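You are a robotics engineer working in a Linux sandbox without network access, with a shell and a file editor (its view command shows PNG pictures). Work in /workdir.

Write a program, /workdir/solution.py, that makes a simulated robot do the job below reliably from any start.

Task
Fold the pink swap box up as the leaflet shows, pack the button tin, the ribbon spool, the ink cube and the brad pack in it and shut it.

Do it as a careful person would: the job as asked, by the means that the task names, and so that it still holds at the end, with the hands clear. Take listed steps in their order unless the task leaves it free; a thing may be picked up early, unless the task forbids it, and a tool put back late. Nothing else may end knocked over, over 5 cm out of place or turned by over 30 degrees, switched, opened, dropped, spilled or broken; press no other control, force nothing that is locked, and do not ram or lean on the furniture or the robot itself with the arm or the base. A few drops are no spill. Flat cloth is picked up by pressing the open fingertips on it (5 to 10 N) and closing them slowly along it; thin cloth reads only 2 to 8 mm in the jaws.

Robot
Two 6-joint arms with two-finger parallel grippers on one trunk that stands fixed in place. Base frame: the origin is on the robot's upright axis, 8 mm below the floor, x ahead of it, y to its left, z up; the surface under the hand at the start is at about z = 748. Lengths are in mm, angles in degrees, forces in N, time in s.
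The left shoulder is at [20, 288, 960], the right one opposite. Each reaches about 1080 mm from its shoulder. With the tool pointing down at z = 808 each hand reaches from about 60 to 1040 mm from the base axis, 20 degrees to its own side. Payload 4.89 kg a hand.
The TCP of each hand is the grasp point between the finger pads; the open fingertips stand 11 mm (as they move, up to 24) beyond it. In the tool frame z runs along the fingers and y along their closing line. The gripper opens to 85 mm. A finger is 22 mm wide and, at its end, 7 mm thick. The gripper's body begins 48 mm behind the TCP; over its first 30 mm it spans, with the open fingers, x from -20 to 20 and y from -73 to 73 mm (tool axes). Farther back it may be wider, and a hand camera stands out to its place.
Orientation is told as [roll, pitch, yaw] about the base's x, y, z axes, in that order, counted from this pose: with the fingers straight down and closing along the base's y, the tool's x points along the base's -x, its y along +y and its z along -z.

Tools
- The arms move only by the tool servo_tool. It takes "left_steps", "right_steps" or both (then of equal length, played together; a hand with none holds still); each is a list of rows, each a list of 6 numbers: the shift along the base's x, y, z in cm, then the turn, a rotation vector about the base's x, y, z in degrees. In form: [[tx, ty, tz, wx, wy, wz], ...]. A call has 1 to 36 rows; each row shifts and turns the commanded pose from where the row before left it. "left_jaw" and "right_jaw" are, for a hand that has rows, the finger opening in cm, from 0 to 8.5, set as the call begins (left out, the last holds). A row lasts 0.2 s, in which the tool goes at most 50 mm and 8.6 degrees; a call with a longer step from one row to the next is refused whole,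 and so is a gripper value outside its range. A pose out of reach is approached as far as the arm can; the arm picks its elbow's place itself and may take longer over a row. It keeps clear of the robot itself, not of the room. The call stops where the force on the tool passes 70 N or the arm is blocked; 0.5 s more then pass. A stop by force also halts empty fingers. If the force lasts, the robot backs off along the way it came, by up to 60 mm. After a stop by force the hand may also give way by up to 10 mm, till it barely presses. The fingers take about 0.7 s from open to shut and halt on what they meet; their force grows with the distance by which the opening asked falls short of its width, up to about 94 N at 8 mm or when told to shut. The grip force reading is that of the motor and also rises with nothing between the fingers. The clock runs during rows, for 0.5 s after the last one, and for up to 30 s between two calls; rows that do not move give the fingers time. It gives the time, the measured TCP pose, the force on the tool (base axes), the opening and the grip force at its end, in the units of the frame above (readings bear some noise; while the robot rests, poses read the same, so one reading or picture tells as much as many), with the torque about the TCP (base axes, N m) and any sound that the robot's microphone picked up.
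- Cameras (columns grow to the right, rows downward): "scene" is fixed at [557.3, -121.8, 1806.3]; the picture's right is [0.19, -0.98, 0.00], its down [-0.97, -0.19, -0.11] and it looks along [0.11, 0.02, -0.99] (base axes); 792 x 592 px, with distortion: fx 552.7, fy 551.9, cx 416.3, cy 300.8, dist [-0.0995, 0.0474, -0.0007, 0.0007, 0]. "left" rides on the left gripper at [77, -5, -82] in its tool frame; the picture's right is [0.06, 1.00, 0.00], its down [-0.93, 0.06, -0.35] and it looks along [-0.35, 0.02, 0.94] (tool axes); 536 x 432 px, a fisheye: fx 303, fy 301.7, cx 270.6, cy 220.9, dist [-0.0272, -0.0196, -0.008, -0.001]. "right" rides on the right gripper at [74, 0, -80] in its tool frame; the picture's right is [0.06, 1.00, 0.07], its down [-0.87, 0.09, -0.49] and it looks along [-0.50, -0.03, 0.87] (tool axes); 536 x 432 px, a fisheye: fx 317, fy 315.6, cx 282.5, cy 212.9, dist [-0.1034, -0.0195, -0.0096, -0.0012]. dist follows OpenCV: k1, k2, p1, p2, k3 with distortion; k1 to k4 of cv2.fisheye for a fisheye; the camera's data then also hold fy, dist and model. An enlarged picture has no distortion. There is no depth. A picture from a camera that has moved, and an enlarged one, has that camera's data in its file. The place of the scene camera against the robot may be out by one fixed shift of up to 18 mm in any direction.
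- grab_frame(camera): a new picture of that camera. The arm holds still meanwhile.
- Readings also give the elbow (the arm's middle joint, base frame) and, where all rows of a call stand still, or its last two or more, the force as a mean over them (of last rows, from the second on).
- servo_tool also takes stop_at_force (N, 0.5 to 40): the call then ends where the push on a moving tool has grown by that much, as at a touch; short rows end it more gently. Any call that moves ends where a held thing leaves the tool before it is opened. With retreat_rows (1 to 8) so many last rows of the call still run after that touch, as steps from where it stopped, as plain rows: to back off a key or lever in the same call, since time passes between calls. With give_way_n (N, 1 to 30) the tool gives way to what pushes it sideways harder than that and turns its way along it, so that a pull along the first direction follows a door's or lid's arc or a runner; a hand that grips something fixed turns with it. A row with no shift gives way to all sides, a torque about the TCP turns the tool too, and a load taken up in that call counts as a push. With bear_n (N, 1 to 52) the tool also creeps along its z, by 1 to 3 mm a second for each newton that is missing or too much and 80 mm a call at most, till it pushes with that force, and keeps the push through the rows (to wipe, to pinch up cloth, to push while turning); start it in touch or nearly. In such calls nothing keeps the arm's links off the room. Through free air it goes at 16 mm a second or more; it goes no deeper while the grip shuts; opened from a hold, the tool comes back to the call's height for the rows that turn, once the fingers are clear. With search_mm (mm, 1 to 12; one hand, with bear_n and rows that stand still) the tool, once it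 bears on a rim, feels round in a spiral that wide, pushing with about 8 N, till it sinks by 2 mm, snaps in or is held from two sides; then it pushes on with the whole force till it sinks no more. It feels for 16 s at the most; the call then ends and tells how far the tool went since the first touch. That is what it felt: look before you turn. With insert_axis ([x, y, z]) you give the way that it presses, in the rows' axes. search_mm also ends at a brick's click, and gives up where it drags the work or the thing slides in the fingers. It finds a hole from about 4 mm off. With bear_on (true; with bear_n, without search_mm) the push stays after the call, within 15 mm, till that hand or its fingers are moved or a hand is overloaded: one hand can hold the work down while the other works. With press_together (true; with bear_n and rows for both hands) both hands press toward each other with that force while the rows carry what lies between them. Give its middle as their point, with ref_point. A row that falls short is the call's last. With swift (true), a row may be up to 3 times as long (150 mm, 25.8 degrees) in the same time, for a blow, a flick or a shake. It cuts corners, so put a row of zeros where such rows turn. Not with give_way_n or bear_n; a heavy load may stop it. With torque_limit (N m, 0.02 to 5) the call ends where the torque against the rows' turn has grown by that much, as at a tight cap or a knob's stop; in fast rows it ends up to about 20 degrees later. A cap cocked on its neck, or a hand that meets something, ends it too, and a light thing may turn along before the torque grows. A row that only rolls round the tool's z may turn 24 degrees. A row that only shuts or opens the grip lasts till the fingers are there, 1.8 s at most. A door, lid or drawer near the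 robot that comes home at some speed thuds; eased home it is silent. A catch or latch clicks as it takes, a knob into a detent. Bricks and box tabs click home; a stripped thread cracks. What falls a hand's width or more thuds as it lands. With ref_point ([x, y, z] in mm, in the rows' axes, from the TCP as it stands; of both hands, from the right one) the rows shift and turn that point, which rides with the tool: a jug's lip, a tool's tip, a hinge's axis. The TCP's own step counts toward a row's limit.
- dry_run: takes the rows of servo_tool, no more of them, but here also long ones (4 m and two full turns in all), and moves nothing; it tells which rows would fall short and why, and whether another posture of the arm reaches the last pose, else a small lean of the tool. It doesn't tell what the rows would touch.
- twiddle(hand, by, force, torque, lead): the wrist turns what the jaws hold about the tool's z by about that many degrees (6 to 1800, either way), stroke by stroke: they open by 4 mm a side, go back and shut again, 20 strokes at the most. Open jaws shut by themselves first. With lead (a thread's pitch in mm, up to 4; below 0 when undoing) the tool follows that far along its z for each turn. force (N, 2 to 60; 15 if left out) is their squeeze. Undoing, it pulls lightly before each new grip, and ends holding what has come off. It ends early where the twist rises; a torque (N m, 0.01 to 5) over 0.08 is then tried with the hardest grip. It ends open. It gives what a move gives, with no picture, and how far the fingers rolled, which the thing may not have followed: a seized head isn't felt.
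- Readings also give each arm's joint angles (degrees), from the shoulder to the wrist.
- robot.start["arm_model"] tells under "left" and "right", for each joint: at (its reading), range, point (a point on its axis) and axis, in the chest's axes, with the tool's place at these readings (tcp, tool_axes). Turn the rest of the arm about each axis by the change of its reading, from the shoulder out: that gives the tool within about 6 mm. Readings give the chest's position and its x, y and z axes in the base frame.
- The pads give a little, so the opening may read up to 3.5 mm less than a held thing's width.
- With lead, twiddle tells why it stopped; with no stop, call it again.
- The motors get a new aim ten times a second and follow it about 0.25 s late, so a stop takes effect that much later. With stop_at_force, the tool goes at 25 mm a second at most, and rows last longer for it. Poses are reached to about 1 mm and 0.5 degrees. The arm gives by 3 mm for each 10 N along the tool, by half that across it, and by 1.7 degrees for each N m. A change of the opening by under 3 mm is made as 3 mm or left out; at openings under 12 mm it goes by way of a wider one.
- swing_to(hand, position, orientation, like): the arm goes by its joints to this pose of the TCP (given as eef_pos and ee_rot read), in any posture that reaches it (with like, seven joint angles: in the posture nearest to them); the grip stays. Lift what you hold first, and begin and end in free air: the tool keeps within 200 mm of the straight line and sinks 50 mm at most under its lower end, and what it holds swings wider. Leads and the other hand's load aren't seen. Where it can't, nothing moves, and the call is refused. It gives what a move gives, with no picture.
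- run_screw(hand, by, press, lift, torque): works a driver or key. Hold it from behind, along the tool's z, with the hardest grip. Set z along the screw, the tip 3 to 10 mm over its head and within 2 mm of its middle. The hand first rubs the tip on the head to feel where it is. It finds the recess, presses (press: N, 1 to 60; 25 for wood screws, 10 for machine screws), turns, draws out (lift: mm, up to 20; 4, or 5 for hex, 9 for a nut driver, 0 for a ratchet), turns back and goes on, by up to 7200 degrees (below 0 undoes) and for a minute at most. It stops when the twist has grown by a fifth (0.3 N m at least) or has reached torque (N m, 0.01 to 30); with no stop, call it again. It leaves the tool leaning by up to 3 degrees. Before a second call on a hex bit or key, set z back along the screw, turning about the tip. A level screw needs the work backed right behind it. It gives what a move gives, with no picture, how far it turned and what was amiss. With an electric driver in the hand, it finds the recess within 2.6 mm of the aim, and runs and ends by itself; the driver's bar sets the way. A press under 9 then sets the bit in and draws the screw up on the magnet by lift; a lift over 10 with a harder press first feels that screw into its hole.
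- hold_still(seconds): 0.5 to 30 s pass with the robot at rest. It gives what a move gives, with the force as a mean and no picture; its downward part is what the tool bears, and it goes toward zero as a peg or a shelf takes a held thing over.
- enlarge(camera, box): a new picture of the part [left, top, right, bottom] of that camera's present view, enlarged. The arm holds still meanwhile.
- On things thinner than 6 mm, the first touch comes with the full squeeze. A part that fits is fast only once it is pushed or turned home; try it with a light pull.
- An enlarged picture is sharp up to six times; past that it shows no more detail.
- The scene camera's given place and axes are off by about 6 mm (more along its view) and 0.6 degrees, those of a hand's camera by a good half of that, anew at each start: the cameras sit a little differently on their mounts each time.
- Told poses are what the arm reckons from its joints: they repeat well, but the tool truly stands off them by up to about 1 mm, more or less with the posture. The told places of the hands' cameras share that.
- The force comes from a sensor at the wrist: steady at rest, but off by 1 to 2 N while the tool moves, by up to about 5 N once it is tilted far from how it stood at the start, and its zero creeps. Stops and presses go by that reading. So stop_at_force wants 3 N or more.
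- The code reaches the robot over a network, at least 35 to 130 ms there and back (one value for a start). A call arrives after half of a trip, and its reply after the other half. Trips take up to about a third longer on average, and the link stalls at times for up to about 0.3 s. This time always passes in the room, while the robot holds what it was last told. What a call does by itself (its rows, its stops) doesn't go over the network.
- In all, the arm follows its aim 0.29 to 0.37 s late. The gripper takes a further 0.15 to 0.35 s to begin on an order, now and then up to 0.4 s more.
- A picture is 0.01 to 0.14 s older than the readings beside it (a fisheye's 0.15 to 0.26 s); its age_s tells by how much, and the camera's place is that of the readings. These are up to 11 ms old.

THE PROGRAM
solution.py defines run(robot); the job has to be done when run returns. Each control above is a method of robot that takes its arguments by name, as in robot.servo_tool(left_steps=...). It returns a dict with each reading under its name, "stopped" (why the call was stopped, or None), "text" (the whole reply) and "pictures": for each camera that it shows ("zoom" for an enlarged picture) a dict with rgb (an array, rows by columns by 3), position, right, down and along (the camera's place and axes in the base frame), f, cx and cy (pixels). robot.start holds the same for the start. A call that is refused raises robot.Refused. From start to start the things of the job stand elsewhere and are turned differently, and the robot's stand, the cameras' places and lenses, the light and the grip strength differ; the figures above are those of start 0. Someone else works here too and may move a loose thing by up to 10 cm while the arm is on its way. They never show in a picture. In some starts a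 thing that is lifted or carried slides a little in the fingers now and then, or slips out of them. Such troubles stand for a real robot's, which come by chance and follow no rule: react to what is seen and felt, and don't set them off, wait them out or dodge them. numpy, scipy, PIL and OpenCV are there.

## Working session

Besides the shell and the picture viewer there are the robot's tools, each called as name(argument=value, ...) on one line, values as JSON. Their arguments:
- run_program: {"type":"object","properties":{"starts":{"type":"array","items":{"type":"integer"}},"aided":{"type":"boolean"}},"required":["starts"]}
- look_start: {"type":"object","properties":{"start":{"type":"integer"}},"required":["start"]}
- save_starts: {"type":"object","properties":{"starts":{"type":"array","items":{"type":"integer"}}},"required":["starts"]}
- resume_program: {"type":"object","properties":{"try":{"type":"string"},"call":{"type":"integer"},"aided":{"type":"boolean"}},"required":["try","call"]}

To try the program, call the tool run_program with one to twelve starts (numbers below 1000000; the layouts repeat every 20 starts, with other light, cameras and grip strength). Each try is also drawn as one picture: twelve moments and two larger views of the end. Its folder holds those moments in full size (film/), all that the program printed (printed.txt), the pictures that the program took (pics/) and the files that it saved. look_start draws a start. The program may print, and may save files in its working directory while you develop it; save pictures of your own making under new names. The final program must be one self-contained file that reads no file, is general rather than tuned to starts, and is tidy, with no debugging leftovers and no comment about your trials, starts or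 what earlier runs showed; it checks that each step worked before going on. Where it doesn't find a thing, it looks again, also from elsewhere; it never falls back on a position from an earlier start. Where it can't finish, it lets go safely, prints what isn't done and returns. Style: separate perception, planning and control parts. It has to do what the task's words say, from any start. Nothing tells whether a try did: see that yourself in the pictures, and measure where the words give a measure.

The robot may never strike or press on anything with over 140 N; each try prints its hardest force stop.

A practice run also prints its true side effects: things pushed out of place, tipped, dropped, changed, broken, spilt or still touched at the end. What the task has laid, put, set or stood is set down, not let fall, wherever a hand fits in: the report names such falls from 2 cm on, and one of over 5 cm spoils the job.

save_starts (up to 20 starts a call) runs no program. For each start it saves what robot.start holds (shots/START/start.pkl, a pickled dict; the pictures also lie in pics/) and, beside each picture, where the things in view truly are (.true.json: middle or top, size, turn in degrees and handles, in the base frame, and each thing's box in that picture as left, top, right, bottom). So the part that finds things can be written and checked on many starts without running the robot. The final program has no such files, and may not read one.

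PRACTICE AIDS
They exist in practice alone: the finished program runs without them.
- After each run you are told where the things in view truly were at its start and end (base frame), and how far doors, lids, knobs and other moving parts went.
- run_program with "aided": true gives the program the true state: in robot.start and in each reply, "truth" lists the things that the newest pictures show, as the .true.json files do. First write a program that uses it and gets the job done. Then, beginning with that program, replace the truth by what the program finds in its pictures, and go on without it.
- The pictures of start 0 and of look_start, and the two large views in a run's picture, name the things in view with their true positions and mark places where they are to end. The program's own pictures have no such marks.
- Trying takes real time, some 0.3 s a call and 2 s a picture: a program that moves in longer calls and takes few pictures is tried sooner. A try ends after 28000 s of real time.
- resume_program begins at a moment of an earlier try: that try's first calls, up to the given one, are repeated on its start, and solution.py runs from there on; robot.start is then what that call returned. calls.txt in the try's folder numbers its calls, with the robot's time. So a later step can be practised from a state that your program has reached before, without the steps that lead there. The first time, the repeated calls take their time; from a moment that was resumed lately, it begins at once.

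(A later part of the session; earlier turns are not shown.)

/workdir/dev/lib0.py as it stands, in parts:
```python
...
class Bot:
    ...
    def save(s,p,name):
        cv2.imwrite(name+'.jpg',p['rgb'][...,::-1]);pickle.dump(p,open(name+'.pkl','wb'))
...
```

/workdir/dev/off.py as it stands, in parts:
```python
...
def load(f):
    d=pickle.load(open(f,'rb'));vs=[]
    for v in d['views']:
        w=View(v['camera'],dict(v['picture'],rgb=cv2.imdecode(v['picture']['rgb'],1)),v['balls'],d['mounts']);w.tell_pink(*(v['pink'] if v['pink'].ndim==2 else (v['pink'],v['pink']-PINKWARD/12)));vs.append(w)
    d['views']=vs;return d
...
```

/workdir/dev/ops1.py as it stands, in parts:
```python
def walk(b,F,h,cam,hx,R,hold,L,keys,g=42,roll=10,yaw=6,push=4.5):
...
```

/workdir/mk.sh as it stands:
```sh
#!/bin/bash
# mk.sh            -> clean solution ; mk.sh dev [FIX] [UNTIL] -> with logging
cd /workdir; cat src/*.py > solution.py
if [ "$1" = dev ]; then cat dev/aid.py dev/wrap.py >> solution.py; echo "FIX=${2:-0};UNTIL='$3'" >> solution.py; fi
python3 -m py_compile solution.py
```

```bash
cd /workdir && ls runs/096_start104 | grep -v pkl; sed -n 258,312p runs/096_start104/calls.txt | cut -c1-260; grep -n "pack button tin" -A14 runs/096_start104/log.txt | cut -c1-300 | head -60
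```

```text
calls.txt
film
film.png
log.txt
pics
printed.txt
solution.py
258 502.5 s servo_tool
259 502.6 s enlarge
260 502.6 s enlarge
261 502.7 s enlarge
262 505.4 s servo_tool
263 506.9 s servo_tool
264 506.9 s grab_frame
265 509.4 s servo_tool
266 511.3 s servo_tool
267 512.4 s servo_tool
268 514.2 s servo_tool
269 515.3 s servo_tool
270 517.0 s servo_tool
271 518.5 s servo_tool
272 520.0 s servo_tool
273 521.4 s servo_tool
274 522.9 s servo_tool
275 524.0 s servo_tool
276 525.4 s servo_tool
277 526.5 s servo_tool
278 528.1 s servo_tool
279 529.2 s servo_tool
280 530.9 s servo_tool
281 531.9 s servo_tool
282 533.6 s servo_tool
283 534.6 s servo_tool
284 536.1 s servo_tool
285 537.7 s servo_tool
286 539.4 s servo_tool
287 540.6 s servo_tool
288 542.1 s servo_tool
289 543.3 s servo_tool
290 544.8 s servo_tool
291 545.9 s servo_tool
292 547.5 s servo_tool
293 548.6 s servo_tool
294 550.2 s servo_tool
295 551.3 s servo_tool
296 552.8 s servo_tool
297 554.2 s servo_tool
298 555.7 s servo_tool
299 557.2 s servo_tool
300 558.9 s servo_tool
301 559.9 s servo_tool
302 561.6 s servo_tool
303 563.5 s servo_tool
304 566.3 s servo_tool
305 568.0 s servo_tool
306 568.0 s enlarge
307 568.1 s enlarge
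308 568.2 s enlarge
309 569.9 s servo_tool
310 570.0 s grab_frame
311 572.5 s servo_tool
312 574.0 s servo_tool
49:# pack button tin  t=502 c261  I22 but [-3.5  0.5] lower False 0.7mm BLOCKED the fingers closed on nothing
50-
51-  L23  0.87 iw=90(+4)
52-
53:# pack button tin 1 t=568 c308  I24 but [-0.5 -0.5] I25 but [0.5 1.5] lower False 0.4mm g41.6/1N g41.6/18N g41.6/18N gl 0.5 0.80 g41.6/18N lower True 5.2mm r:leave [-1  0  0]   I26 but [-3.2 -0.2]
54-# pack ribbon spool  t=635 c356  I27 rib [-0.5  0.5] lower False -0.2mm g40.0/1N g40.0/18N g40.0/18N gl 0.5 0.87 g40.0/18N lower True 4.8mm r:leave [0 0 0]   I28 rib [-1.4 -1.1]
55-# pack ink cube  t=689 c394  I29 ink [2.1 0.8 0.3] lower False 0.2mm g32.0/2N g32.0/18N g32.0/18N gl 0.3 0.86 g32.0/18N lower True 5.2mm r:leave [0 0 0]   I30 ink [ 0.2 -0.4 -1. ]
56-# pack brad pack  t=743 c432  I31 bra [-0.3  0.9 -0.2] lower False -0.1mm g36.4/2N g36.4/9N g36.4/15N g36.4/15N gl 0.3 0.89 g36.4/15N lower True 4.8mm r:leave [0 0 0]   I32 bra [ 1.2  0.8 -1. ]
57-# shut  t=773 c454 
58-  L33  0.87 iw=90(+4)
59- gl 0.9 0.78 stage 33 l:near+raise [2 3 3]  t0 bw=28 l=48 f=69  l:dive [ 2  1 -1]  t0 bw=44 l=27 lbe=92 rbe=87  l:stand+spread to 28+spread to 57+spread to 85+swing [2 3 1]  t0 bw=90 l=59 f=66 lbe=92 rbe=90  r:near+bend [-1 -7  4]  t0 bw=84 l=70 f=108 lbe=91 rbe=89  r:away [ 0 -1  1]  t0 bw=86 l=
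60-  L34  0.85 bw=86 l=93 f=63(-22)
61-
62-real 862.1361622810364
```

```bash
cd /workdir && python3 -c "
from PIL import Image
import glob
fs=['runs/096_start108/pics/%s.png'%n for n in ['415_right','418_right','442_right','457_right','460_right','486_right']]
ims=[Image.open(f) for f in fs]
W,H=ims[0].size
o=Image.new('RGB',(W*3,H*2))
for i,m in enumerate(ims): o.paste(m,(i%3*W,i//3*H))
o.save('/tmp/a108.png')
"; ls runs/096_start104/pics | sed -n '/^2[6-9]\|^3[0-9]/p' | grep png | tr '\n' ' '
```

```text
260_zoom.png 269_zoom.png 270_zoom.png 279_zoom.png 280_zoom.png 283_zoom.png 284_zoom.png 299_zoom.png 300_zoom.png 301_zoom.png 305_right.png 349_zoom.png 350_zoom.png 351_zoom.png 353_scene.png 356_right.png 393_left.png 394_right.png 
```

View /tmp/a108.png

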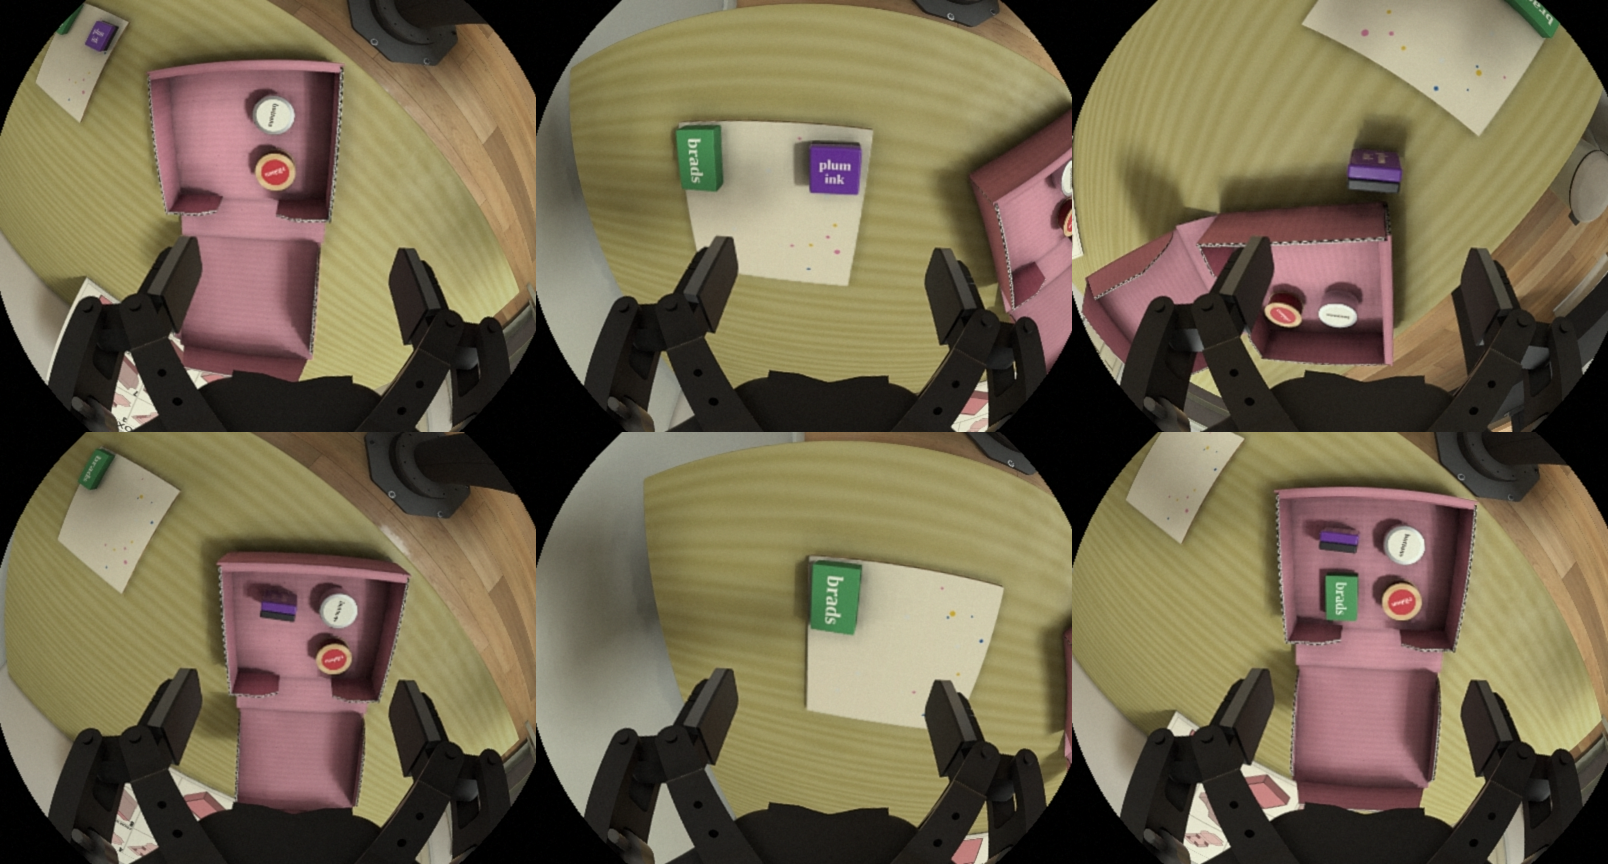

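```bash
cd /workdir && python3 -c "
from PIL import Image
import glob,json
fs=['runs/096_start104/pics/%s.png'%n for n in ['305_right','356_right']]
ims=[Image.open(f) for f in fs]
W,H=ims[0].size
o=Image.new('RGB',(W*2,H))
for i,m in enumerate(ims): o.paste(m,(i%3*W,i//3*H))
o.save('/tmp/a104.png')
for f in fs: print(open(f[:-3]+'json').read()[:300])
"; cat dev/wrap.py | head -120; ls runs/096_start104/*.pkl | xargs -n1 basename | tr '\n' ' '
```

```text
{"position": [536.2, -351.9, 945.5], "right": [-0.8927, 0.4484, -0.0446], "down": [0.3968, 0.8293, 0.3935], "along": [0.2134, 0.3336, -0.9183], "f": 298.0, "cx": 265.9, "cy": 208.7, "fy": 296.7, "dist": [-0.0379, -0.0088, -0.0097, -0.0016], "model": "fisheye", "age_s": 0.219}
{"position": [528.9, -301.8, 945.2], "right": [-0.5508, 0.833, -0.0511], "down": [0.7545, 0.5232, 0.3961], "along": [0.3567, 0.1796, -0.9168], "f": 298.0, "cx": 265.9, "cy": 208.7, "fy": 296.7, "dist": [-0.0379, -0.0088, -0.0097, -0.0016], "model": "fisheye", "age_s": 0.235}

LOG=open('log.txt','w',buffering=1);_run=run;STATE={'truth':{},'n':0}
def log(*a,**k): print(*a,file=LOG,**k)
def dump(kind,views,**k):
    STATE['n']+=1
    vs=[dict(camera=v.camera,picture=dict(v.picture,rgb=cv2.imencode('.png',v.picture['rgb'])[1]),balls=v.balls,pink=STATE['job'].bench.eyes.colours[v.camera].copy()) for v in views]
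    pickle.dump(dict(views=vs,mounts={c:m.copy() for c,m in views[0].mounts.items()},truth=dict(STATE['truth']),**k),open('%03d_%s.pkl'%(STATE['n'],kind),'wb'))
class Spy:
    def __init__(s,r): s.r=r;s.start=r.start;s.Refused=r.Refused;s.calls=0
    def __getattr__(s,n):
        def f(**a):
            r=getattr(s.r,n)(**a);s.calls+=1
            if n in('servo_tool','hold_still'): STATE['truth']={}
            STATE['truth'].update({t['name']:t for t in r.get('truth',[])})
            if r.get('stopped') and not 'stop_at_force' in a or 'out of reach' in r['text']: log('\n  STOP@%d'%s.calls,r['stopped'],[l for l in r['text'].splitlines() if 'reach' in l])
            return r
        return f
def fshow(b,t=None):
    old=STATE.get('folds',{});STATE['folds']=dict(b.folds);err={n:v-t.seen[n] for n,v in b.folds.items() if t and n in t.seen and abs(v-t.seen[n])>3.5}
    return ' '.join('%s=%.0f'%(SHORT[n],v)+('(%+.0f)'%err[n] if n in err else '') for n,v in b.folds.items() if abs(v-old.get(n,0))>1.5 or n in err)
def tbox(b): return true_box(list(STATE['truth'].values()),None,b) if STATE['truth'] else None
_track=track_box
def track_box(box,views,scans=(),settled=()):
    dump('look',views,place=box.place,folds=box.folds,scans=scans,settled=settled);f=_track(box,views,scans,settled);t=tbox(box)
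    log('\n  L%d'%STATE['n'],f and ('moved %s'%(f.place-box.place).round()[[0,1,3]] if abs(f.place-box.place).max()>4 else '')+(' err %s'%wrap(f.place-t.place) if t and abs(wrap(f.place-t.place)).max()>2 else ''),f and '%.2f'%agreement(f,views),f and fshow(f,t))
    if FIX and t and (not f or max([abs(f.folds[n]-v) for n,v in t.seen.items() if n not in FRONT[1:]]+[0])>4):
        log('  FIX');f=(f or t).folded(t.seen)
    return f
_find=find_item
def find_item(view,name,centre,half):
    dump('item',[view],name=name,centre=centre,half=half);i=_find(view,name,centre,half);t=STATE['truth'].get(name)
    log(' I%d'%STATE['n'],name[:3],i and (np.r_[(i.place-t['centre'])[:2],(i.yaw-t['yaw']+45)%90-45][:3-SUPPLIES[name].round] if t else i.place[:2]),end='');return i
def spy(cls,name,after):
    f=getattr(cls,name)
    def g(s,*a,**k):
        try: r=f(s,*a,**k)
        except Blocked as e: after(s,'!',*a);raise
        try: after(s,r,*a)
        except Exception as e: log('LOGERR',e)
        return r
    setattr(cls,name,g)
spy(Rig,'feel',lambda s,r,h,way,un,p:log(' feel %.1fmm %.1fN'%(r@way if not isinstance(r,str) else 0,(un-s.force(h))@way),end=''))
spy(Rig,'tow',lambda s,r,h,w,f:log(' tow %.1fmm %.0fN grip %.0fN'%((s.aims[h]-w[-1])[2,3],s.force(h)[2],s.now[h+'_grasp_force']),end=''))
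spy(Rig,'press',lambda s,r,h,p,d:log(' press %s %.0fN'%(h[0],s.force(h)[2]),end=''))
spy(Rig,'lower',lambda s,r,h,p,f:log(' lower',r,'%.1fmm'%(s.pose(h)-p)[2,3],end=''))
spy(Rig,'holding',lambda s,r,h,f=8:(r or f>1) and log(' g%.1f/%.0fN'%(s.gap(h),s.now[h+'_grasp_force']),end=''))
spy(Rig,'brace',lambda s,r,h,f:log(' brace',(s.force(h)-f).round().astype(int),end=''))
_agr=agreement
def agreement(*a): STATE['agr']=_agr(*a);return STATE['agr']
spy(Bench,'glance',lambda s,r,h:log(' gl',r if isinstance(r,str) else '%.1f'%np.linalg.norm((r@s.box.pose-s.box.pose)[:2,3]),'%.2f'%STATE['agr'],end=''))
spy(Planner,'roomier',lambda s,r,*a:len(a)>1 and r.any() and log(' room',r[:2],end=''))
spy(Planner,'spin',lambda s,r,n,b,h,p:log(' spin',h[0],SHORT[n],'%.0f'%r[0],r[2],r[1][:2] if r[1].any() else '',end=''))
def _follow(s,r,h,route,*n):
    t=tbox(STATE['job'].box);log(' %s:%s'%(h[0],'+'.join(n)),(STATE['job'].box.pose[:3,:3].T@s.force(h)).round().astype(int),show(t,'fw wt iw' if 'rock' in route else 'bw l f lbe rbe').split(']')[1] if t and n and 'put' not in route else '',s.heard[STATE.get('h',0):].replace('heard',''),end='');STATE['h']=len(s.heard)
spy(Rig,'follow',_follow)
_f2=Rig.follow
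def _split(s,h,route,*n):
    for part in ([n[:2],n[2:3],n[3:]] if 'swing' in n else [n]): _f2(s,h,route,*part)
Rig.follow=_split
def _wait(s,r,t):
    b=STATE['job'].box;t=tbox(b);log(' dwell',*['%.0fN'%np.linalg.norm(s.force(h)) for h in HANDS],*['%s=%.0f'%(SHORT[n],v) for n,v in (t.seen if t else {}).items() if abs(v-b.folds[n])>3],end='')
spy(Rig,'wait',_wait)
_attempt=Job.attempt
def attempt(s,step):
    STATE['job']=s
    def st(k):
        nm=getattr(step,'func',step).__name__;log('\n#',nm,*getattr(step,'args',()),k or '','t=%.0f c%d'%(s.rig.now['t'],s.rig.robot.calls),s.rig.heard[STATE.get('h',0):],end='');STATE['h']=len(s.rig.heard)
        if not k:
            e=s.bench.eyes;pickle.dump(dict(place=s.box.place,folds=s.box.folds,settled=s.bench.settled,sides=s.sides,leaflet=s.bench.leaflet,items=[tuple(i) for i in s.bench.items.values()],mounts=e.mounts,pinks=e.colours,first={c:dict(v.picture,rgb=v.picture['rgb'].shape) for c,v in e.first.items()},poses=e.first_poses,outlines=s.planner.outlines,ground=s.planner.ground,step=STATE.setdefault('step',0)),open('state_%d.pkl'%s.rig.robot.calls,'wb'));STATE['step']+=1
        if nm==UNTIL: raise Trouble('enough')
        try: return step(k)
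        except Blocked as e: log(' BLOCKED',e);raise
    return _attempt(s,st)
Job.attempt=attempt
def run(robot):
    t=time.time()
    try: _run(Spy(robot))
    except Exception:
        import traceback;print(traceback.format_exc()[-900:])
    log('\nreal',time.time()-t)

spy(Planner,'relief',lambda s,r,b,p,sc:log(' RELIEF %.0f'%sc,r[:2],end=''))
spy(Job,'take_places',lambda s,r,p:log(' stage',r if isinstance(r,str) else '%.0f'%r.score,end=''))
001_item.pkl 002_item.pkl 003_item.pkl 004_item.pkl 005_look.pkl 006_look.pkl 007_look.pkl 008_look.pkl 009_look.pkl 010_look.pkl 011_look.pkl 012_look.pkl 013_look.pkl 014_look.pkl 015_look.pkl 016_look.pkl 017_look.pkl 018_look.pkl 019_look.pkl 020_look.pkl 021_look.pkl 022_item.pkl 023_look.pkl 024_item.pkl 025_item.pkl 026_item.pkl 027_item.pkl 028_item.pkl 029_item.pkl 030_item.pkl 031_item.pkl 032_item.pkl 033_look.pkl 034_look.pkl state_0.pkl state_104.pkl state_118.pkl state_132.pkl state_146.pkl state_165.pkl state_187.pkl state_205.pkl state_21.pkl state_261.pkl state_356.pkl state_394.pkl state_42.pkl state_432.pkl state_454.pkl state_64.pkl state_77.pkl state_91.pkl 
```

View /tmp/a104.png

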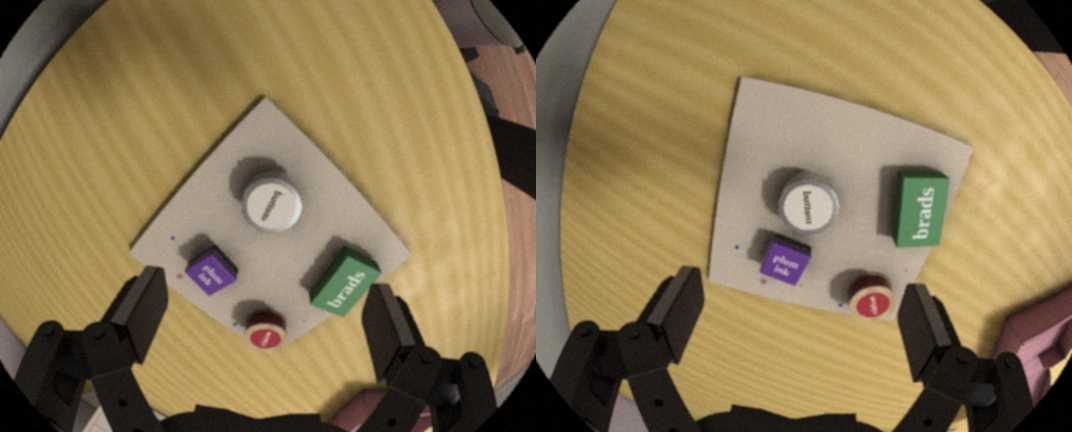

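```bash
cd /workdir && python3 -c "
import pickle,sys
sys.path.insert(0,'.')
for n in ('022','024','025'):
    d=pickle.load(open('runs/096_start104/%s_item.pkl'%n,'rb'))
    print(n,d['truth'].get('button tin'))
"
python3 - <<'E'
import json,glob,collections
import numpy as np
S=collections.defaultdict(list)
for f in glob.glob('/workdir/shots/*/pics/*scene.true.json')+glob.glob('/workdir/shots/*/*scene.true.json'):
    d=json.load(open(f))
    d=d if isinstance(d,list) else d.get('things',d)
    for t in d:
        if t['name'] in ('button tin','ribbon spool','ink cube','brad pack'): S[t['name']].append(t['size'])
for n,v in S.items():
    v=np.array(v);print(n,len(v),v.min(0),v.max(0))
E
```

```text
022 {'name': 'button tin', 'centre': [577.0, -287.0, 748.0], 'size': [42.0, 42.0, 18.0], 'yaw': 39.0, 'tilt': 0, 'foot_top_z': [739.0, 757.0]}
024 {'name': 'button tin', 'centre': [597.0, -266.0, 748.0], 'size': [42.0, 42.0, 18.0], 'yaw': 39.0, 'tilt': 0, 'foot_top_z': [739.0, 757.0]}
025 {'name': 'button tin', 'centre': [597.0, -266.0, 748.0], 'size': [42.0, 42.0, 18.0], 'yaw': 39.0, 'tilt': 0, 'foot_top_z': [739.0, 757.0]}
button tin 114 [42. 42. 18.] [49. 49. 21.]
ribbon spool 114 [39. 39. 19.] [45. 45. 21.]
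ink cube 114 [32. 32. 18.] [37. 37. 21.]
brad pack 114 [48. 31. 17.] [56. 37. 19.]
```

```bash
cd /workdir && ./mk.sh && wc -l solution.py && awk 'length>110' solution.py | wc -l; grep -n "truth\|pickle\|open(\|print(" solution.py; python3 -m pyflakes solution.py 2>&1 | head; python3 - <<'E'
import ast,re,collections
src=open('/workdir/solution.py').read()
t=ast.parse(src)
names=set()
for n in ast.walk(t):
    if isinstance(n,(ast.FunctionDef,ast.ClassDef)): names.add(n.name)
for n in t.body:
    if isinstance(n,ast.Assign):
        for g in n.targets:
            for x in ast.walk(g):
                if isinstance(x,ast.Name): names.add(x.id)
    if isinstance(n,(ast.Import,ast.ImportFrom)):
        for a in n.names: names.add(a.asname or a.name)
print([n for n in names if len(re.findall(r'\b%s\b'%re.escape(n),src))<2])
E
sed -n 1,60p solution.py
```

```text
2350 solution.py
0
2347:        print("The box is folded, packed and shut.")
2350:        print(f"Stopped: {trouble}. Not done: " + "; ".join(name for name, _ in steps_left) + ".")
python3.13: No module named pyflakes
[]
"""Fold the pink swap box as its leaflet shows, pack the four supplies in it and shut it.

Parts: geometry, models (box and arms), perception, planning, control, and the job itself.
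Lengths are in mm, angles in degrees, forces in N. A pose is a 4 x 4 matrix in the base frame.
"""
import contextlib
import functools
import itertools
import re
from collections import namedtuple

import cv2
import numpy as np
from scipy import ndimage
from scipy.spatial import cKDTree
from scipy.spatial.transform import Rotation


class Trouble(Exception):
    """The job cannot go on."""


class Blocked(Exception):
    """A step did not go as planned; it may be tried again after a fresh look."""


# ======================================================================================
# Geometry
# ======================================================================================

X, Y, Z = np.eye(3)
DOWN = np.diag([-1.0, 1.0, -1.0, 1.0])


def unit(vector):
    vector = np.asarray(vector, float)
    return vector / np.maximum(np.linalg.norm(vector, axis=-1, keepdims=True), 1e-9)


def cos(degrees):
    return np.cos(np.radians(degrees))


def sin(degrees):
    return np.sin(np.radians(degrees))


def atan2(y, x):
    return np.degrees(np.arctan2(y, x))


def shift(x=0.0, y=0.0, z=0.0):
    pose = np.eye(4)
    pose[:3, 3] = x, y, z
    return pose


def turn(axis, degrees=1.0):
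    pose = np.eye(4)
    pose[:3, :3] = cv2.Rodrigues(np.radians(degrees) * np.asarray(axis, float))[0]
```

run_program(starts=[310,311,312,313,314,315,316,317,318,319])

```text
start 310: the program ran to its end; ended at 847 s after 454 calls; force stops 0; side effects: none; picture: runs/097_start310/film.png
truly, at the start (base frame, mm): pink swap box middle [596.0, -17.0, 732.0], turned -74.0 degrees; button tin middle [644.0, -278.0, 745.0], turned 26.0 degrees; pink swap box inside top [598.0, -17.0, 733.0], turned -74.0 degrees; ribbon spool middle [657.0, -419.0, 746.0], turned -134.0 degrees; ink cube middle [597.0, -359.0, 745.0], turned 159.0 degrees; brad pack middle [688.0, -353.0, 745.0], turned -136.0 degrees; pink swap box left back ear middle [666.0, 124.0, 732.0], turned to 0.0 degrees (shut 90.0, open 0.0); pink swap box back wall middle [699.0, 12.0, 732.0], turned to -0.0 degrees (shut 90.0, open 0.0); pink swap box left side middle [564.0, 95.0, 732.0], turned to 0.0 degrees (shut 90.0, open 0.0); pink swap box left lid wing middle [770.0, 143.0, 732.0], turned to 0.0 degrees (shut 90.0, open 0.0); pink swap box lid middle [796.0, 40.0, 732.0], turned to 0.0 degrees (shut 90.0, open 0.0); pink swap box left front ear middle [461.0, 65.0, 732.0], turned to -0.0 degrees (shut 90.0, open 0.0); pink swap box front wall middle [493.0, -47.0, 732.0], turned to -0.0 degrees (shut 90.0, open 0.0); pink swap box right back ear middle [730.0, -100.0, 732.0], turned to 0.0 degrees (shut 90.0, open 0.0); pink swap box right side middle [628.0, -130.0, 732.0], turned to 0.0 degrees (shut 90.0, open 0.0); pink swap box wall top middle [466.0, -54.0, 732.0], turned to -0.0 degrees (shut 90.0, open 0.0)
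truly, at the end (base frame, mm): pink swap box middle [555.0, -50.0, 732.0], turned 75.0 degrees; button tin middle [573.0, -85.0, 742.0], turned 41.0 degrees; pink swap box inside top [554.0, -50.0, 733.0], turned 75.0 degrees; ribbon spool middle [509.0, -70.0, 744.0], turned -179.0 degrees; ink cube middle [587.0, -26.0, 743.0], turned 164.0 degrees; brad pack middle [525.0, -7.0, 743.0], turned 164.0 degrees; pink swap box right back ear middle [496.0, 31.0, 756.0], turned to 89.5 degrees (shut 90.0, open 0.0); pink swap box left lid wing middle [529.0, -131.0, 760.0], turned to 95.9 degrees (shut 90.0, open 0.0); pink swap box left back ear middle [463.0, -91.0, 757.0], turned to 89.5 degrees (shut 90.0, open 0.0); pink swap box left side middle [531.0, -138.0, 757.0], turned to 90.7 degrees (shut 90.0, open 0.0); pink swap box right lid wing middle [573.0, 32.0, 760.0], turned to 97.6 degrees (shut 90.0, open 0.0); pink swap box back wall middle [475.0, -29.0, 757.0], turned to 87.7 degrees (shut 90.0, open 0.0); pink swap box right side middle [579.0, 38.0, 757.0], turned to 91.3 degrees (shut 90.0, open 0.0); pink swap box lid middle [548.0, -48.0, 779.0], turned to 94.6 degrees (shut 90.0, open 0.0); pink swap box wall top middle [631.0, -71.0, 782.0], turned to 89.4 degrees (shut 90.0, open 0.0); pink swap box right front ear middle [647.0, -11.0, 756.0], turned to 89.6 degrees (shut 90.0, open 0.0)
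truly, parts that move: pink swap box left back ear turns from 90 (shut) to 0 (open) degrees: 0 at the start, -75.8 to 151.9 on the way, 89.5 at the end; pink swap box back wall turns from 90 (shut) to 0 (open) degrees: -0 at the start, -0.1 to 90.5 on the way, 87.7 at the end; pink swap box left side turns from 90 (shut) to 0 (open) degrees: 0 at the start, 0 to 160 on the way, 90.7 at the end; pink swap box left lid wing turns from 90 (shut) to 0 (open) degrees: 0 at the start, 0 to 164.6 on the way, 95.9 at the end; pink swap box lid turns from 90 (shut) to 0 (open) degrees: 0 at the start, 0 to 94.6 on the way, 94.6 at the end; pink swap box left front ear turns from 90 (shut) to 0 (open) degrees: -0 at the start, -75.8 to 149.6 on the way, 89.6 at the end; pink swap box front wall turns from 90 (shut) to 0 (open) degrees: -0 at the start, -0 to 90.5 on the way, 89.4 at the end; pink swap box right back ear turns from 90 (shut) to 0 (open) degrees: 0 at the start, -71.6 to 149.4 on the way, 89.5 at the end
The box is folded, packed and shut.

start 311: the program ran to its end; ended at 732 s after 390 calls; force stops 0; side effects: none; picture: runs/097_start311/film.png
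truly, at the start (base frame, mm): pink swap box middle [519.0, -1.0, 741.0], turned -144.0 degrees; button tin middle [454.0, -421.0, 756.0], turned 32.0 degrees; pink swap box inside top [520.0, -3.0, 743.0], turned -144.0 degrees; ribbon spool middle [414.0, -314.0, 757.0], turned -10.0 degrees; ink cube middle [474.0, -344.0, 756.0], turned 52.0 degrees; brad pack middle [390.0, -367.0, 755.0], turned -16.0 degrees; supplies board middle [432.0, -366.0, 743.0], turned 52.0 degrees; pink swap box back wall middle [581.0, -88.0, 741.0], turned to -0.0 degrees (shut 90.0, open 0.0); pink swap box right lid wing middle [556.0, -235.0, 741.0], turned to 0.0 degrees (shut 90.0, open 0.0); pink swap box left side middle [614.0, 67.0, 741.0], turned to 0.0 degrees (shut 90.0, open 0.0); pink swap box left back ear middle [675.0, -20.0, 741.0], turned to 0.0 degrees (shut 90.0, open 0.0); pink swap box right side middle [424.0, -69.0, 741.0], turned to 0.0 degrees (shut 90.0, open 0.0); pink swap box right back ear middle [486.0, -155.0, 741.0], turned to 0.0 degrees (shut 90.0, open 0.0); pink swap box lid middle [640.0, -171.0, 741.0], turned to 0.0 degrees (shut 90.0, open 0.0); pink swap box front wall middle [457.0, 86.0, 741.0], turned to -0.0 degrees (shut 90.0, open 0.0); pink swap box left lid wing middle [728.0, -111.0, 741.0], turned to 0.0 degrees (shut 90.0, open 0.0)
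truly, at the end (base frame, mm): pink swap box middle [526.0, -5.0, 741.0], turned -113.0 degrees; button tin middle [515.0, 32.0, 752.0], turned 38.0 degrees; pink swap box inside top [527.0, -6.0, 743.0], turned -113.0 degrees; ribbon spool middle [574.0, 6.0, 753.0], turned 27.0 degrees; ink cube middle [486.0, -26.0, 752.0], turned 67.0 degrees; brad pack middle [547.0, -52.0, 752.0], turned -23.0 degrees; pink swap box wall top middle [454.0, 26.0, 791.0], turned to 90.1 degrees (shut 90.0, open 0.0); pink swap box right side middle [490.0, -89.0, 766.0], turned to 91.4 degrees (shut 90.0, open 0.0); pink swap box right lid wing middle [496.0, -85.0, 769.0], turned to 97.5 degrees (shut 90.0, open 0.0); pink swap box front wall middle [450.0, 27.0, 766.0], turned to 89.4 degrees (shut 90.0, open 0.0); pink swap box inner wall middle [457.0, 24.0, 767.0], turned to 89.0 degrees (shut 90.0, open 0.0); pink swap box lid flap middle [461.0, 22.0, 765.0], turned to 85.1 degrees (shut 90.0, open 0.0); pink swap box left side middle [562.0, 78.0, 766.0], turned to 90.4 degrees (shut 90.0, open 0.0); pink swap box left lid wing middle [563.0, 71.0, 769.0], turned to 96.7 degrees (shut 90.0, open 0.0); pink swap box lid middle [532.0, -8.0, 788.0], turned to 94.6 degrees (shut 90.0, open 0.0); pink swap box right back ear middle [573.0, -94.0, 766.0], turned to 89.5 degrees (shut 90.0, open 0.0)
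truly, parts that move: pink swap box back wall turns from 90 (shut) to 0 (open) degrees: -0 at the start, -0.2 to 90.5 on the way, 87.7 at the end; pink swap box right lid wing turns from 90 (shut) to 0 (open) degrees: 0 at the start, 0 to 167.2 on the way, 97.5 at the end; pink swap box left side turns from 90 (shut) to 0 (open) degrees: 0 at the start, 0 to 158.9 on the way, 90.4 at the end; pink swap box left back ear turns from 90 (shut) to 0 (open) degrees: 0 at the start, -72 to 151 on the way, 89.5 at the end; pink swap box right side turns from 90 (shut) to 0 (open) degrees: 0 at the start, 0 to 158.9 on the way, 91.4 at the end; pink swap box right back ear turns from 90 (shut) to 0 (open) degrees: 0 at the start, -72.1 to 151.2 on the way, 89.5 at the end; pink swap box lid turns from 90 (shut) to 0 (open) degrees: 0 at the start, 0 to 94.6 on the way, 94.6 at the end; pink swap box front wall turns from 90 (shut) to 0 (open) degrees: -0 at the start, -0 to 90.5 on the way, 89.4 at the end
The box is folded, packed and shut.

start 312: the program ran to its end; ended at 773 s after 423 calls; force stops 0; side effects: none; picture: runs/097_start312/film.png
truly, at the start (base frame, mm): pink swap box middle [610.0, -37.0, 743.0], turned -87.0 degrees; button tin middle [682.0, -399.0, 756.0], turned -26.0 degrees; pink swap box inside top [612.0, -37.0, 744.0], turned -87.0 degrees; ribbon spool middle [803.0, -363.0, 757.0], turned 121.0 degrees; ink cube middle [704.0, -343.0, 757.0], turned -49.0 degrees; brad pack middle [735.0, -432.0, 756.0], turned -123.0 degrees; pink swap box left side middle [604.0, 80.0, 743.0], turned to 0.0 degrees (shut 90.0, open 0.0); pink swap box left back ear middle [710.0, 86.0, 743.0], turned to 0.0 degrees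 (shut 90.0, open 0.0); pink swap box left front ear middle [496.0, 73.0, 743.0], turned to -0.0 degrees (shut 90.0, open 0.0); pink swap box back wall middle [717.0, -31.0, 743.0], turned to -0.0 degrees (shut 90.0, open 0.0); pink swap box front wall middle [504.0, -43.0, 743.0], turned to -0.0 degrees (shut 90.0, open 0.0); pink swap box wall top middle [475.0, -44.0, 743.0], turned to -0.0 degrees (shut 90.0, open 0.0); pink swap box left lid wing middle [815.0, 82.0, 743.0], turned to 0.0 degrees (shut 90.0, open 0.0); pink swap box inner wall middle [448.0, -46.0, 743.0], turned to -0.0 degrees (shut 90.0, open 0.0); pink swap box lid middle [818.0, -25.0, 743.0], turned to 0.0 degrees (shut 90.0, open 0.0); pink swap box right front ear middle [510.0, -159.0, 743.0], turned to -0.0 degrees (shut 90.0, open 0.0)
truly, at the end (base frame, mm): pink swap box middle [596.0, -135.0, 743.0], turned 78.0 degrees; button tin middle [615.0, -169.0, 753.0], turned 51.0 degrees; pink swap box inside top [594.0, -135.0, 744.0], turned 78.0 degrees; ribbon spool middle [551.0, -158.0, 755.0], turned 109.0 degrees; ink cube middle [628.0, -106.0, 754.0], turned -12.0 degrees; brad pack middle [564.0, -93.0, 753.0], turned 168.0 degrees; pink swap box right back ear middle [533.0, -57.0, 768.0], turned to 89.5 degrees (shut 90.0, open 0.0); pink swap box left back ear middle [506.0, -181.0, 768.0], turned to 89.5 degrees (shut 90.0, open 0.0); pink swap box left lid wing middle [574.0, -217.0, 771.0], turned to 97.2 degrees (shut 90.0, open 0.0); pink swap box left side middle [577.0, -225.0, 768.0], turned to 90.5 degrees (shut 90.0, open 0.0); pink swap box right lid wing middle [609.0, -52.0, 771.0], turned to 98.5 degrees (shut 90.0, open 0.0); pink swap box right side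 middle [615.0, -46.0, 768.0], turned to 90.3 degrees (shut 90.0, open 0.0); pink swap box back wall middle [515.0, -118.0, 768.0], turned to 87.7 degrees (shut 90.0, open 0.0); pink swap box lid middle [589.0, -134.0, 790.0], turned to 94.6 degrees (shut 90.0, open 0.0); pink swap box wall top middle [673.0, -152.0, 793.0], turned to 93.6 degrees (shut 90.0, open 0.0); pink swap box right front ear middle [686.0, -91.0, 768.0], turned to 89.6 degrees (shut 90.0, open 0.0)
truly, parts that move: pink swap box left side turns from 90 (shut) to 0 (open) degrees: 0 at the start, 0 to 159.5 on the way, 90.5 at the end; pink swap box left back ear turns from 90 (shut) to 0 (open) degrees: 0 at the start, -74 to 151.3 on the way, 89.5 at the end; pink swap box left front ear turns from 90 (shut) to 0 (open) degrees: -0 at the start, -74 to 148.2 on the way, 89.6 at the end; pink swap box back wall turns from 90 (shut) to 0 (open) degrees: -0 at the start, -0.1 to 90.5 on the way, 87.7 at the end; pink swap box front wall turns from 90 (shut) to 0 (open) degrees: -0 at the start, -0 to 90.5 on the way, 89.5 at the end; pink swap box wall top turns from 90 (shut) to 0 (open) degrees: -0 at the start, -0 to 98.5 on the way, 93.6 at the end; pink swap box left lid wing turns from 90 (shut) to 0 (open) degrees: 0 at the start, 0 to 166.7 on the way, 97.2 at the end; pink swap box inner wall turns from 90 (shut) to 0 (open) degrees: -0 at the start, -0.1 to 110.9 on the way, 85.6 at the end
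The box is folded, packed and shut.

start 313: the program ran to its end; ended at 795 s after 463 calls; force stops 0; side effects: none; picture: runs/097_start313/film.png
truly, at the start (base frame, mm): pink swap box middle [486.0, 154.0, 751.0], turned -81.0 degrees; button tin middle [634.0, -194.0, 765.0], turned 137.0 degrees; pink swap box inside top [488.0, 154.0, 753.0], turned -81.0 degrees; ribbon spool middle [616.0, -89.0, 766.0], turned 23.0 degrees; ink cube middle [666.0, -134.0, 765.0], turned 141.0 degrees; brad pack middle [576.0, -155.0, 765.0], turned -14.0 degrees; pink swap box back wall middle [592.0, 170.0, 751.0], turned to -0.0 degrees (shut 90.0, open 0.0); pink swap box left back ear middle [573.0, 285.0, 751.0], turned to 0.0 degrees (shut 90.0, open 0.0); pink swap box left lid wing middle [679.0, 292.0, 751.0], turned to 0.0 degrees (shut 90.0, open 0.0); pink swap box lid middle [692.0, 186.0, 751.0], turned to 0.0 degrees (shut 90.0, open 0.0); pink swap box left side middle [468.0, 269.0, 751.0], turned to 0.0 degrees (shut 90.0, open 0.0); supplies board middle [628.0, -142.0, 753.0], turned 38.0 degrees; pink swap box right back ear middle [609.0, 55.0, 751.0], turned to 0.0 degrees (shut 90.0, open 0.0); pink swap box right lid wing middle [712.0, 82.0, 751.0], turned to 0.0 degrees (shut 90.0, open 0.0); pink swap box lid flap middle [788.0, 201.0, 751.0], turned to 0.0 degrees (shut 90.0, open 0.0); pink swap box right side middle [504.0, 39.0, 751.0], turned to 0.0 degrees (shut 90.0, open 0.0)
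truly, at the end (base frame, mm): pink swap box middle [542.0, 133.0, 751.0], turned -68.0 degrees; button tin middle [510.0, 149.0, 762.0], turned 157.0 degrees; pink swap box inside top [543.0, 134.0, 753.0], turned -68.0 degrees; ribbon spool middle [564.0, 174.0, 763.0], turned 14.0 degrees; ink cube middle [528.0, 89.0, 762.0], turned 112.0 degrees; brad pack middle [589.0, 113.0, 762.0], turned 22.0 degrees; pink swap box wall top middle [469.0, 104.0, 801.0], turned to 93.5 degrees (shut 90.0, open 0.0); pink swap box right front ear middle [492.0, 46.0, 776.0], turned to 89.6 degrees (shut 90.0, open 0.0); pink swap box left side middle [508.0, 218.0, 776.0], turned to 90.1 degrees (shut 90.0, open 0.0); pink swap box left lid wing middle [514.0, 213.0, 779.0], turned to 98.6 degrees (shut 90.0, open 0.0); pink swap box front wall middle [466.0, 102.0, 776.0], turned to 89.5 degrees (shut 90.0, open 0.0); pink swap box inner wall middle [472.0, 105.0, 776.0], turned to 85.7 degrees (shut 90.0, open 0.0); pink swap box right side middle [576.0, 48.0, 776.0], turned to 90.5 degrees (shut 90.0, open 0.0); pink swap box right lid wing middle [577.0, 56.0, 779.0], turned to 98.3 degrees (shut 90.0, open 0.0); pink swap box lid flap middle [476.0, 107.0, 775.0], turned to 85.6 degrees (shut 90.0, open 0.0); pink swap box lid middle [548.0, 135.0, 798.0], turned to 94.1 degrees (shut 90.0, open 0.0)
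truly, parts that move: pink swap box back wall turns from 90 (shut) to 0 (open) degrees: -0 at the start, -0.1 to 90.5 on the way, 87.8 at the end; pink swap box left back ear turns from 90 (shut) to 0 (open) degrees: 0 at the start, -75.4 to 150.1 on the way, 89.5 at the end; pink swap box left lid wing turns from 90 (shut) to 0 (open) degrees: 0 at the start, 0 to 169.9 on the way, 98.6 at the end; pink swap box lid turns from 90 (shut) to 0 (open) degrees: 0 at the start, 0 to 94.1 on the way, 94.1 at the end; pink swap box left side turns from 90 (shut) to 0 (open) degrees: 0 at the start, 0 to 159.9 on the way, 90.1 at the end; pink swap box right back ear turns from 90 (shut) to 0 (open) degrees: 0 at the start, -73 to 150.8 on the way, 89.5 at the end; pink swap box right lid wing turns from 90 (shut) to 0 (open) degrees: 0 at the start, 0 to 169 on the way, 98.3 at the end; pink swap box lid flap turns from 90 (shut) to 0 (open) degrees: 0 at the start, -0.9 to 118.6 on the way, 85.6 at the end
The box is folded, packed and shut.

start 314: the program ran to its end; ended at 764 s after 444 calls; force stops 0; side effects: none; picture: runs/097_start314/film.png
truly, at the start (base frame, mm): pink swap box middle [503.0, -179.0, 750.0], turned -55.0 degrees; button tin middle [374.0, -430.0, 765.0], turned 73.0 degrees; pink swap box inside top [505.0, -178.0, 752.0], turned -55.0 degrees; ribbon spool middle [415.0, -574.0, 765.0], turned -76.0 degrees; ink cube middle [342.0, -563.0, 765.0], turned 160.0 degrees; brad pack middle [440.0, -466.0, 764.0], turned 127.0 degrees; supplies board middle [405.0, -509.0, 752.0], turned -108.0 degrees; pink swap box left back ear middle [525.0, -23.0, 750.0], turned to 0.0 degrees (shut 90.0, open 0.0); pink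 swap box back wall middle [591.0, -118.0, 750.0], turned to -0.0 degrees (shut 90.0, open 0.0); pink swap box left lid wing middle [617.0, 28.0, 750.0], turned to 0.0 degrees (shut 90.0, open 0.0); pink swap box right front ear middle [481.0, -336.0, 750.0], turned to -0.0 degrees (shut 90.0, open 0.0); pink swap box lid middle [675.0, -61.0, 750.0], turned to 0.0 degrees (shut 90.0, open 0.0); pink swap box left side middle [437.0, -83.0, 750.0], turned to 0.0 degrees (shut 90.0, open 0.0); pink swap box right back ear middle [657.0, -215.0, 750.0], turned to 0.0 degrees (shut 90.0, open 0.0); pink swap box lid flap middle [755.0, -6.0, 750.0], turned to 0.0 degrees (shut 90.0, open 0.0); pink swap box right lid wing middle [738.0, -147.0, 750.0], turned to 0.0 degrees (shut 90.0, open 0.0)
truly, at the end (base frame, mm): pink swap box middle [545.0, -113.0, 750.0], turned -12.0 degrees; button tin middle [511.0, -135.0, 762.0], turned 32.0 degrees; pink swap box inside top [546.0, -112.0, 752.0], turned -12.0 degrees; ribbon spool middle [523.0, -70.0, 762.0], turned -91.0 degrees; ink cube middle [573.0, -144.0, 762.0], turned 79.0 degrees; brad pack middle [586.0, -81.0, 761.0], turned 78.0 degrees; pink swap box wall top middle [529.0, -190.0, 800.0], turned to 91.0 degrees (shut 90.0, open 0.0); pink swap box left back ear middle [499.0, -24.0, 775.0], turned to 89.5 degrees (shut 90.0, open 0.0); pink swap box left front ear middle [468.0, -177.0, 775.0], turned to 89.6 degrees (shut 90.0, open 0.0); pink swap box front wall middle [529.0, -193.0, 776.0], turned to 89.4 degrees (shut 90.0, open 0.0); pink swap box inner wall middle [530.0, -186.0, 776.0], turned to 88.2 degrees (shut 90.0, open 0.0); pink swap box back wall middle [562.0, -32.0, 776.0], turned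 to 87.7 degrees (shut 90.0, open 0.0); pink swap box lid flap middle [531.0, -182.0, 773.0], turned to 85.1 degrees (shut 90.0, open 0.0); pink swap box left lid wing middle [464.0, -92.0, 778.0], turned to 99.0 degrees (shut 90.0, open 0.0); pink swap box left side middle [456.0, -95.0, 776.0], turned to 89.9 degrees (shut 90.0, open 0.0); pink swap box lid middle [547.0, -106.0, 797.0], turned to 94.6 degrees (shut 90.0, open 0.0)
truly, parts that move: pink swap box left back ear turns from 90 (shut) to 0 (open) degrees: 0 at the start, -74.4 to 151.4 on the way, 89.5 at the end; pink swap box back wall turns from 90 (shut) to 0 (open) degrees: -0 at the start, -0.7 to 90.5 on the way, 87.7 at the end; pink swap box left lid wing turns from 90 (shut) to 0 (open) degrees: 0 at the start, 0 to 171.1 on the way, 99 at the end; pink swap box right front ear turns from 90 (shut) to 0 (open) degrees: -0 at the start, -71 to 149.3 on the way, 89.6 at the end; pink swap box lid turns from 90 (shut) to 0 (open) degrees: 0 at the start, -0.1 to 94.6 on the way, 94.6 at the end; pink swap box left side turns from 90 (shut) to 0 (open) degrees: 0 at the start, 0 to 159.6 on the way, 89.9 at the end; pink swap box right back ear turns from 90 (shut) to 0 (open) degrees: 0 at the start, -71 to 151.5 on the way, 89.5 at the end; pink swap box lid flap turns from 90 (shut) to 0 (open) degrees: 0 at the start, -1.4 to 117.3 on the way, 85.1 at the end
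The box is folded, packed and shut.

start 315: the program ran to its end; ended at 781 s after 416 calls; force stops 0; side effects: none; picture: runs/097_start315/film.png
truly, at the start (base frame, mm): pink swap box middle [671.0, 24.0, 739.0], turned 20.0 degrees; button tin middle [696.0, -286.0, 753.0], turned 78.0 degrees; pink swap box inside top [670.0, 26.0, 740.0], turned 20.0 degrees; ribbon spool middle [559.0, -368.0, 753.0], turned 149.0 degrees; ink cube middle [594.0, -253.0, 753.0], turned -5.0 degrees; brad pack middle [646.0, -361.0, 752.0], turned -37.0 degrees; pink swap box left side middle [561.0, -15.0, 739.0], turned to 0.0 degrees (shut 90.0, open 0.0); pink swap box left back ear middle [526.0, 85.0, 739.0], turned to 0.0 degrees (shut 90.0, open 0.0); pink swap box back wall middle [635.0, 125.0, 739.0], turned to -0.0 degrees (shut 90.0, open 0.0); pink swap box left front ear middle [597.0, -116.0, 739.0], turned to -0.0 degrees (shut 90.0, open 0.0); pink swap box front wall middle [707.0, -76.0, 739.0], turned to -0.0 degrees (shut 90.0, open 0.0); pink swap box left lid wing middle [500.0, 188.0, 739.0], turned to 0.0 degrees (shut 90.0, open 0.0); pink swap box lid middle [601.0, 220.0, 739.0], turned to 0.0 degrees (shut 90.0, open 0.0); pink swap box right side middle [781.0, 63.0, 739.0], turned to 0.0 degrees (shut 90.0, open 0.0); pink swap box right back ear middle [745.0, 163.0, 739.0], turned to 0.0 degrees (shut 90.0, open 0.0); pink swap box wall top middle [716.0, -103.0, 739.0], turned to -0.0 degrees (shut 90.0, open 0.0)
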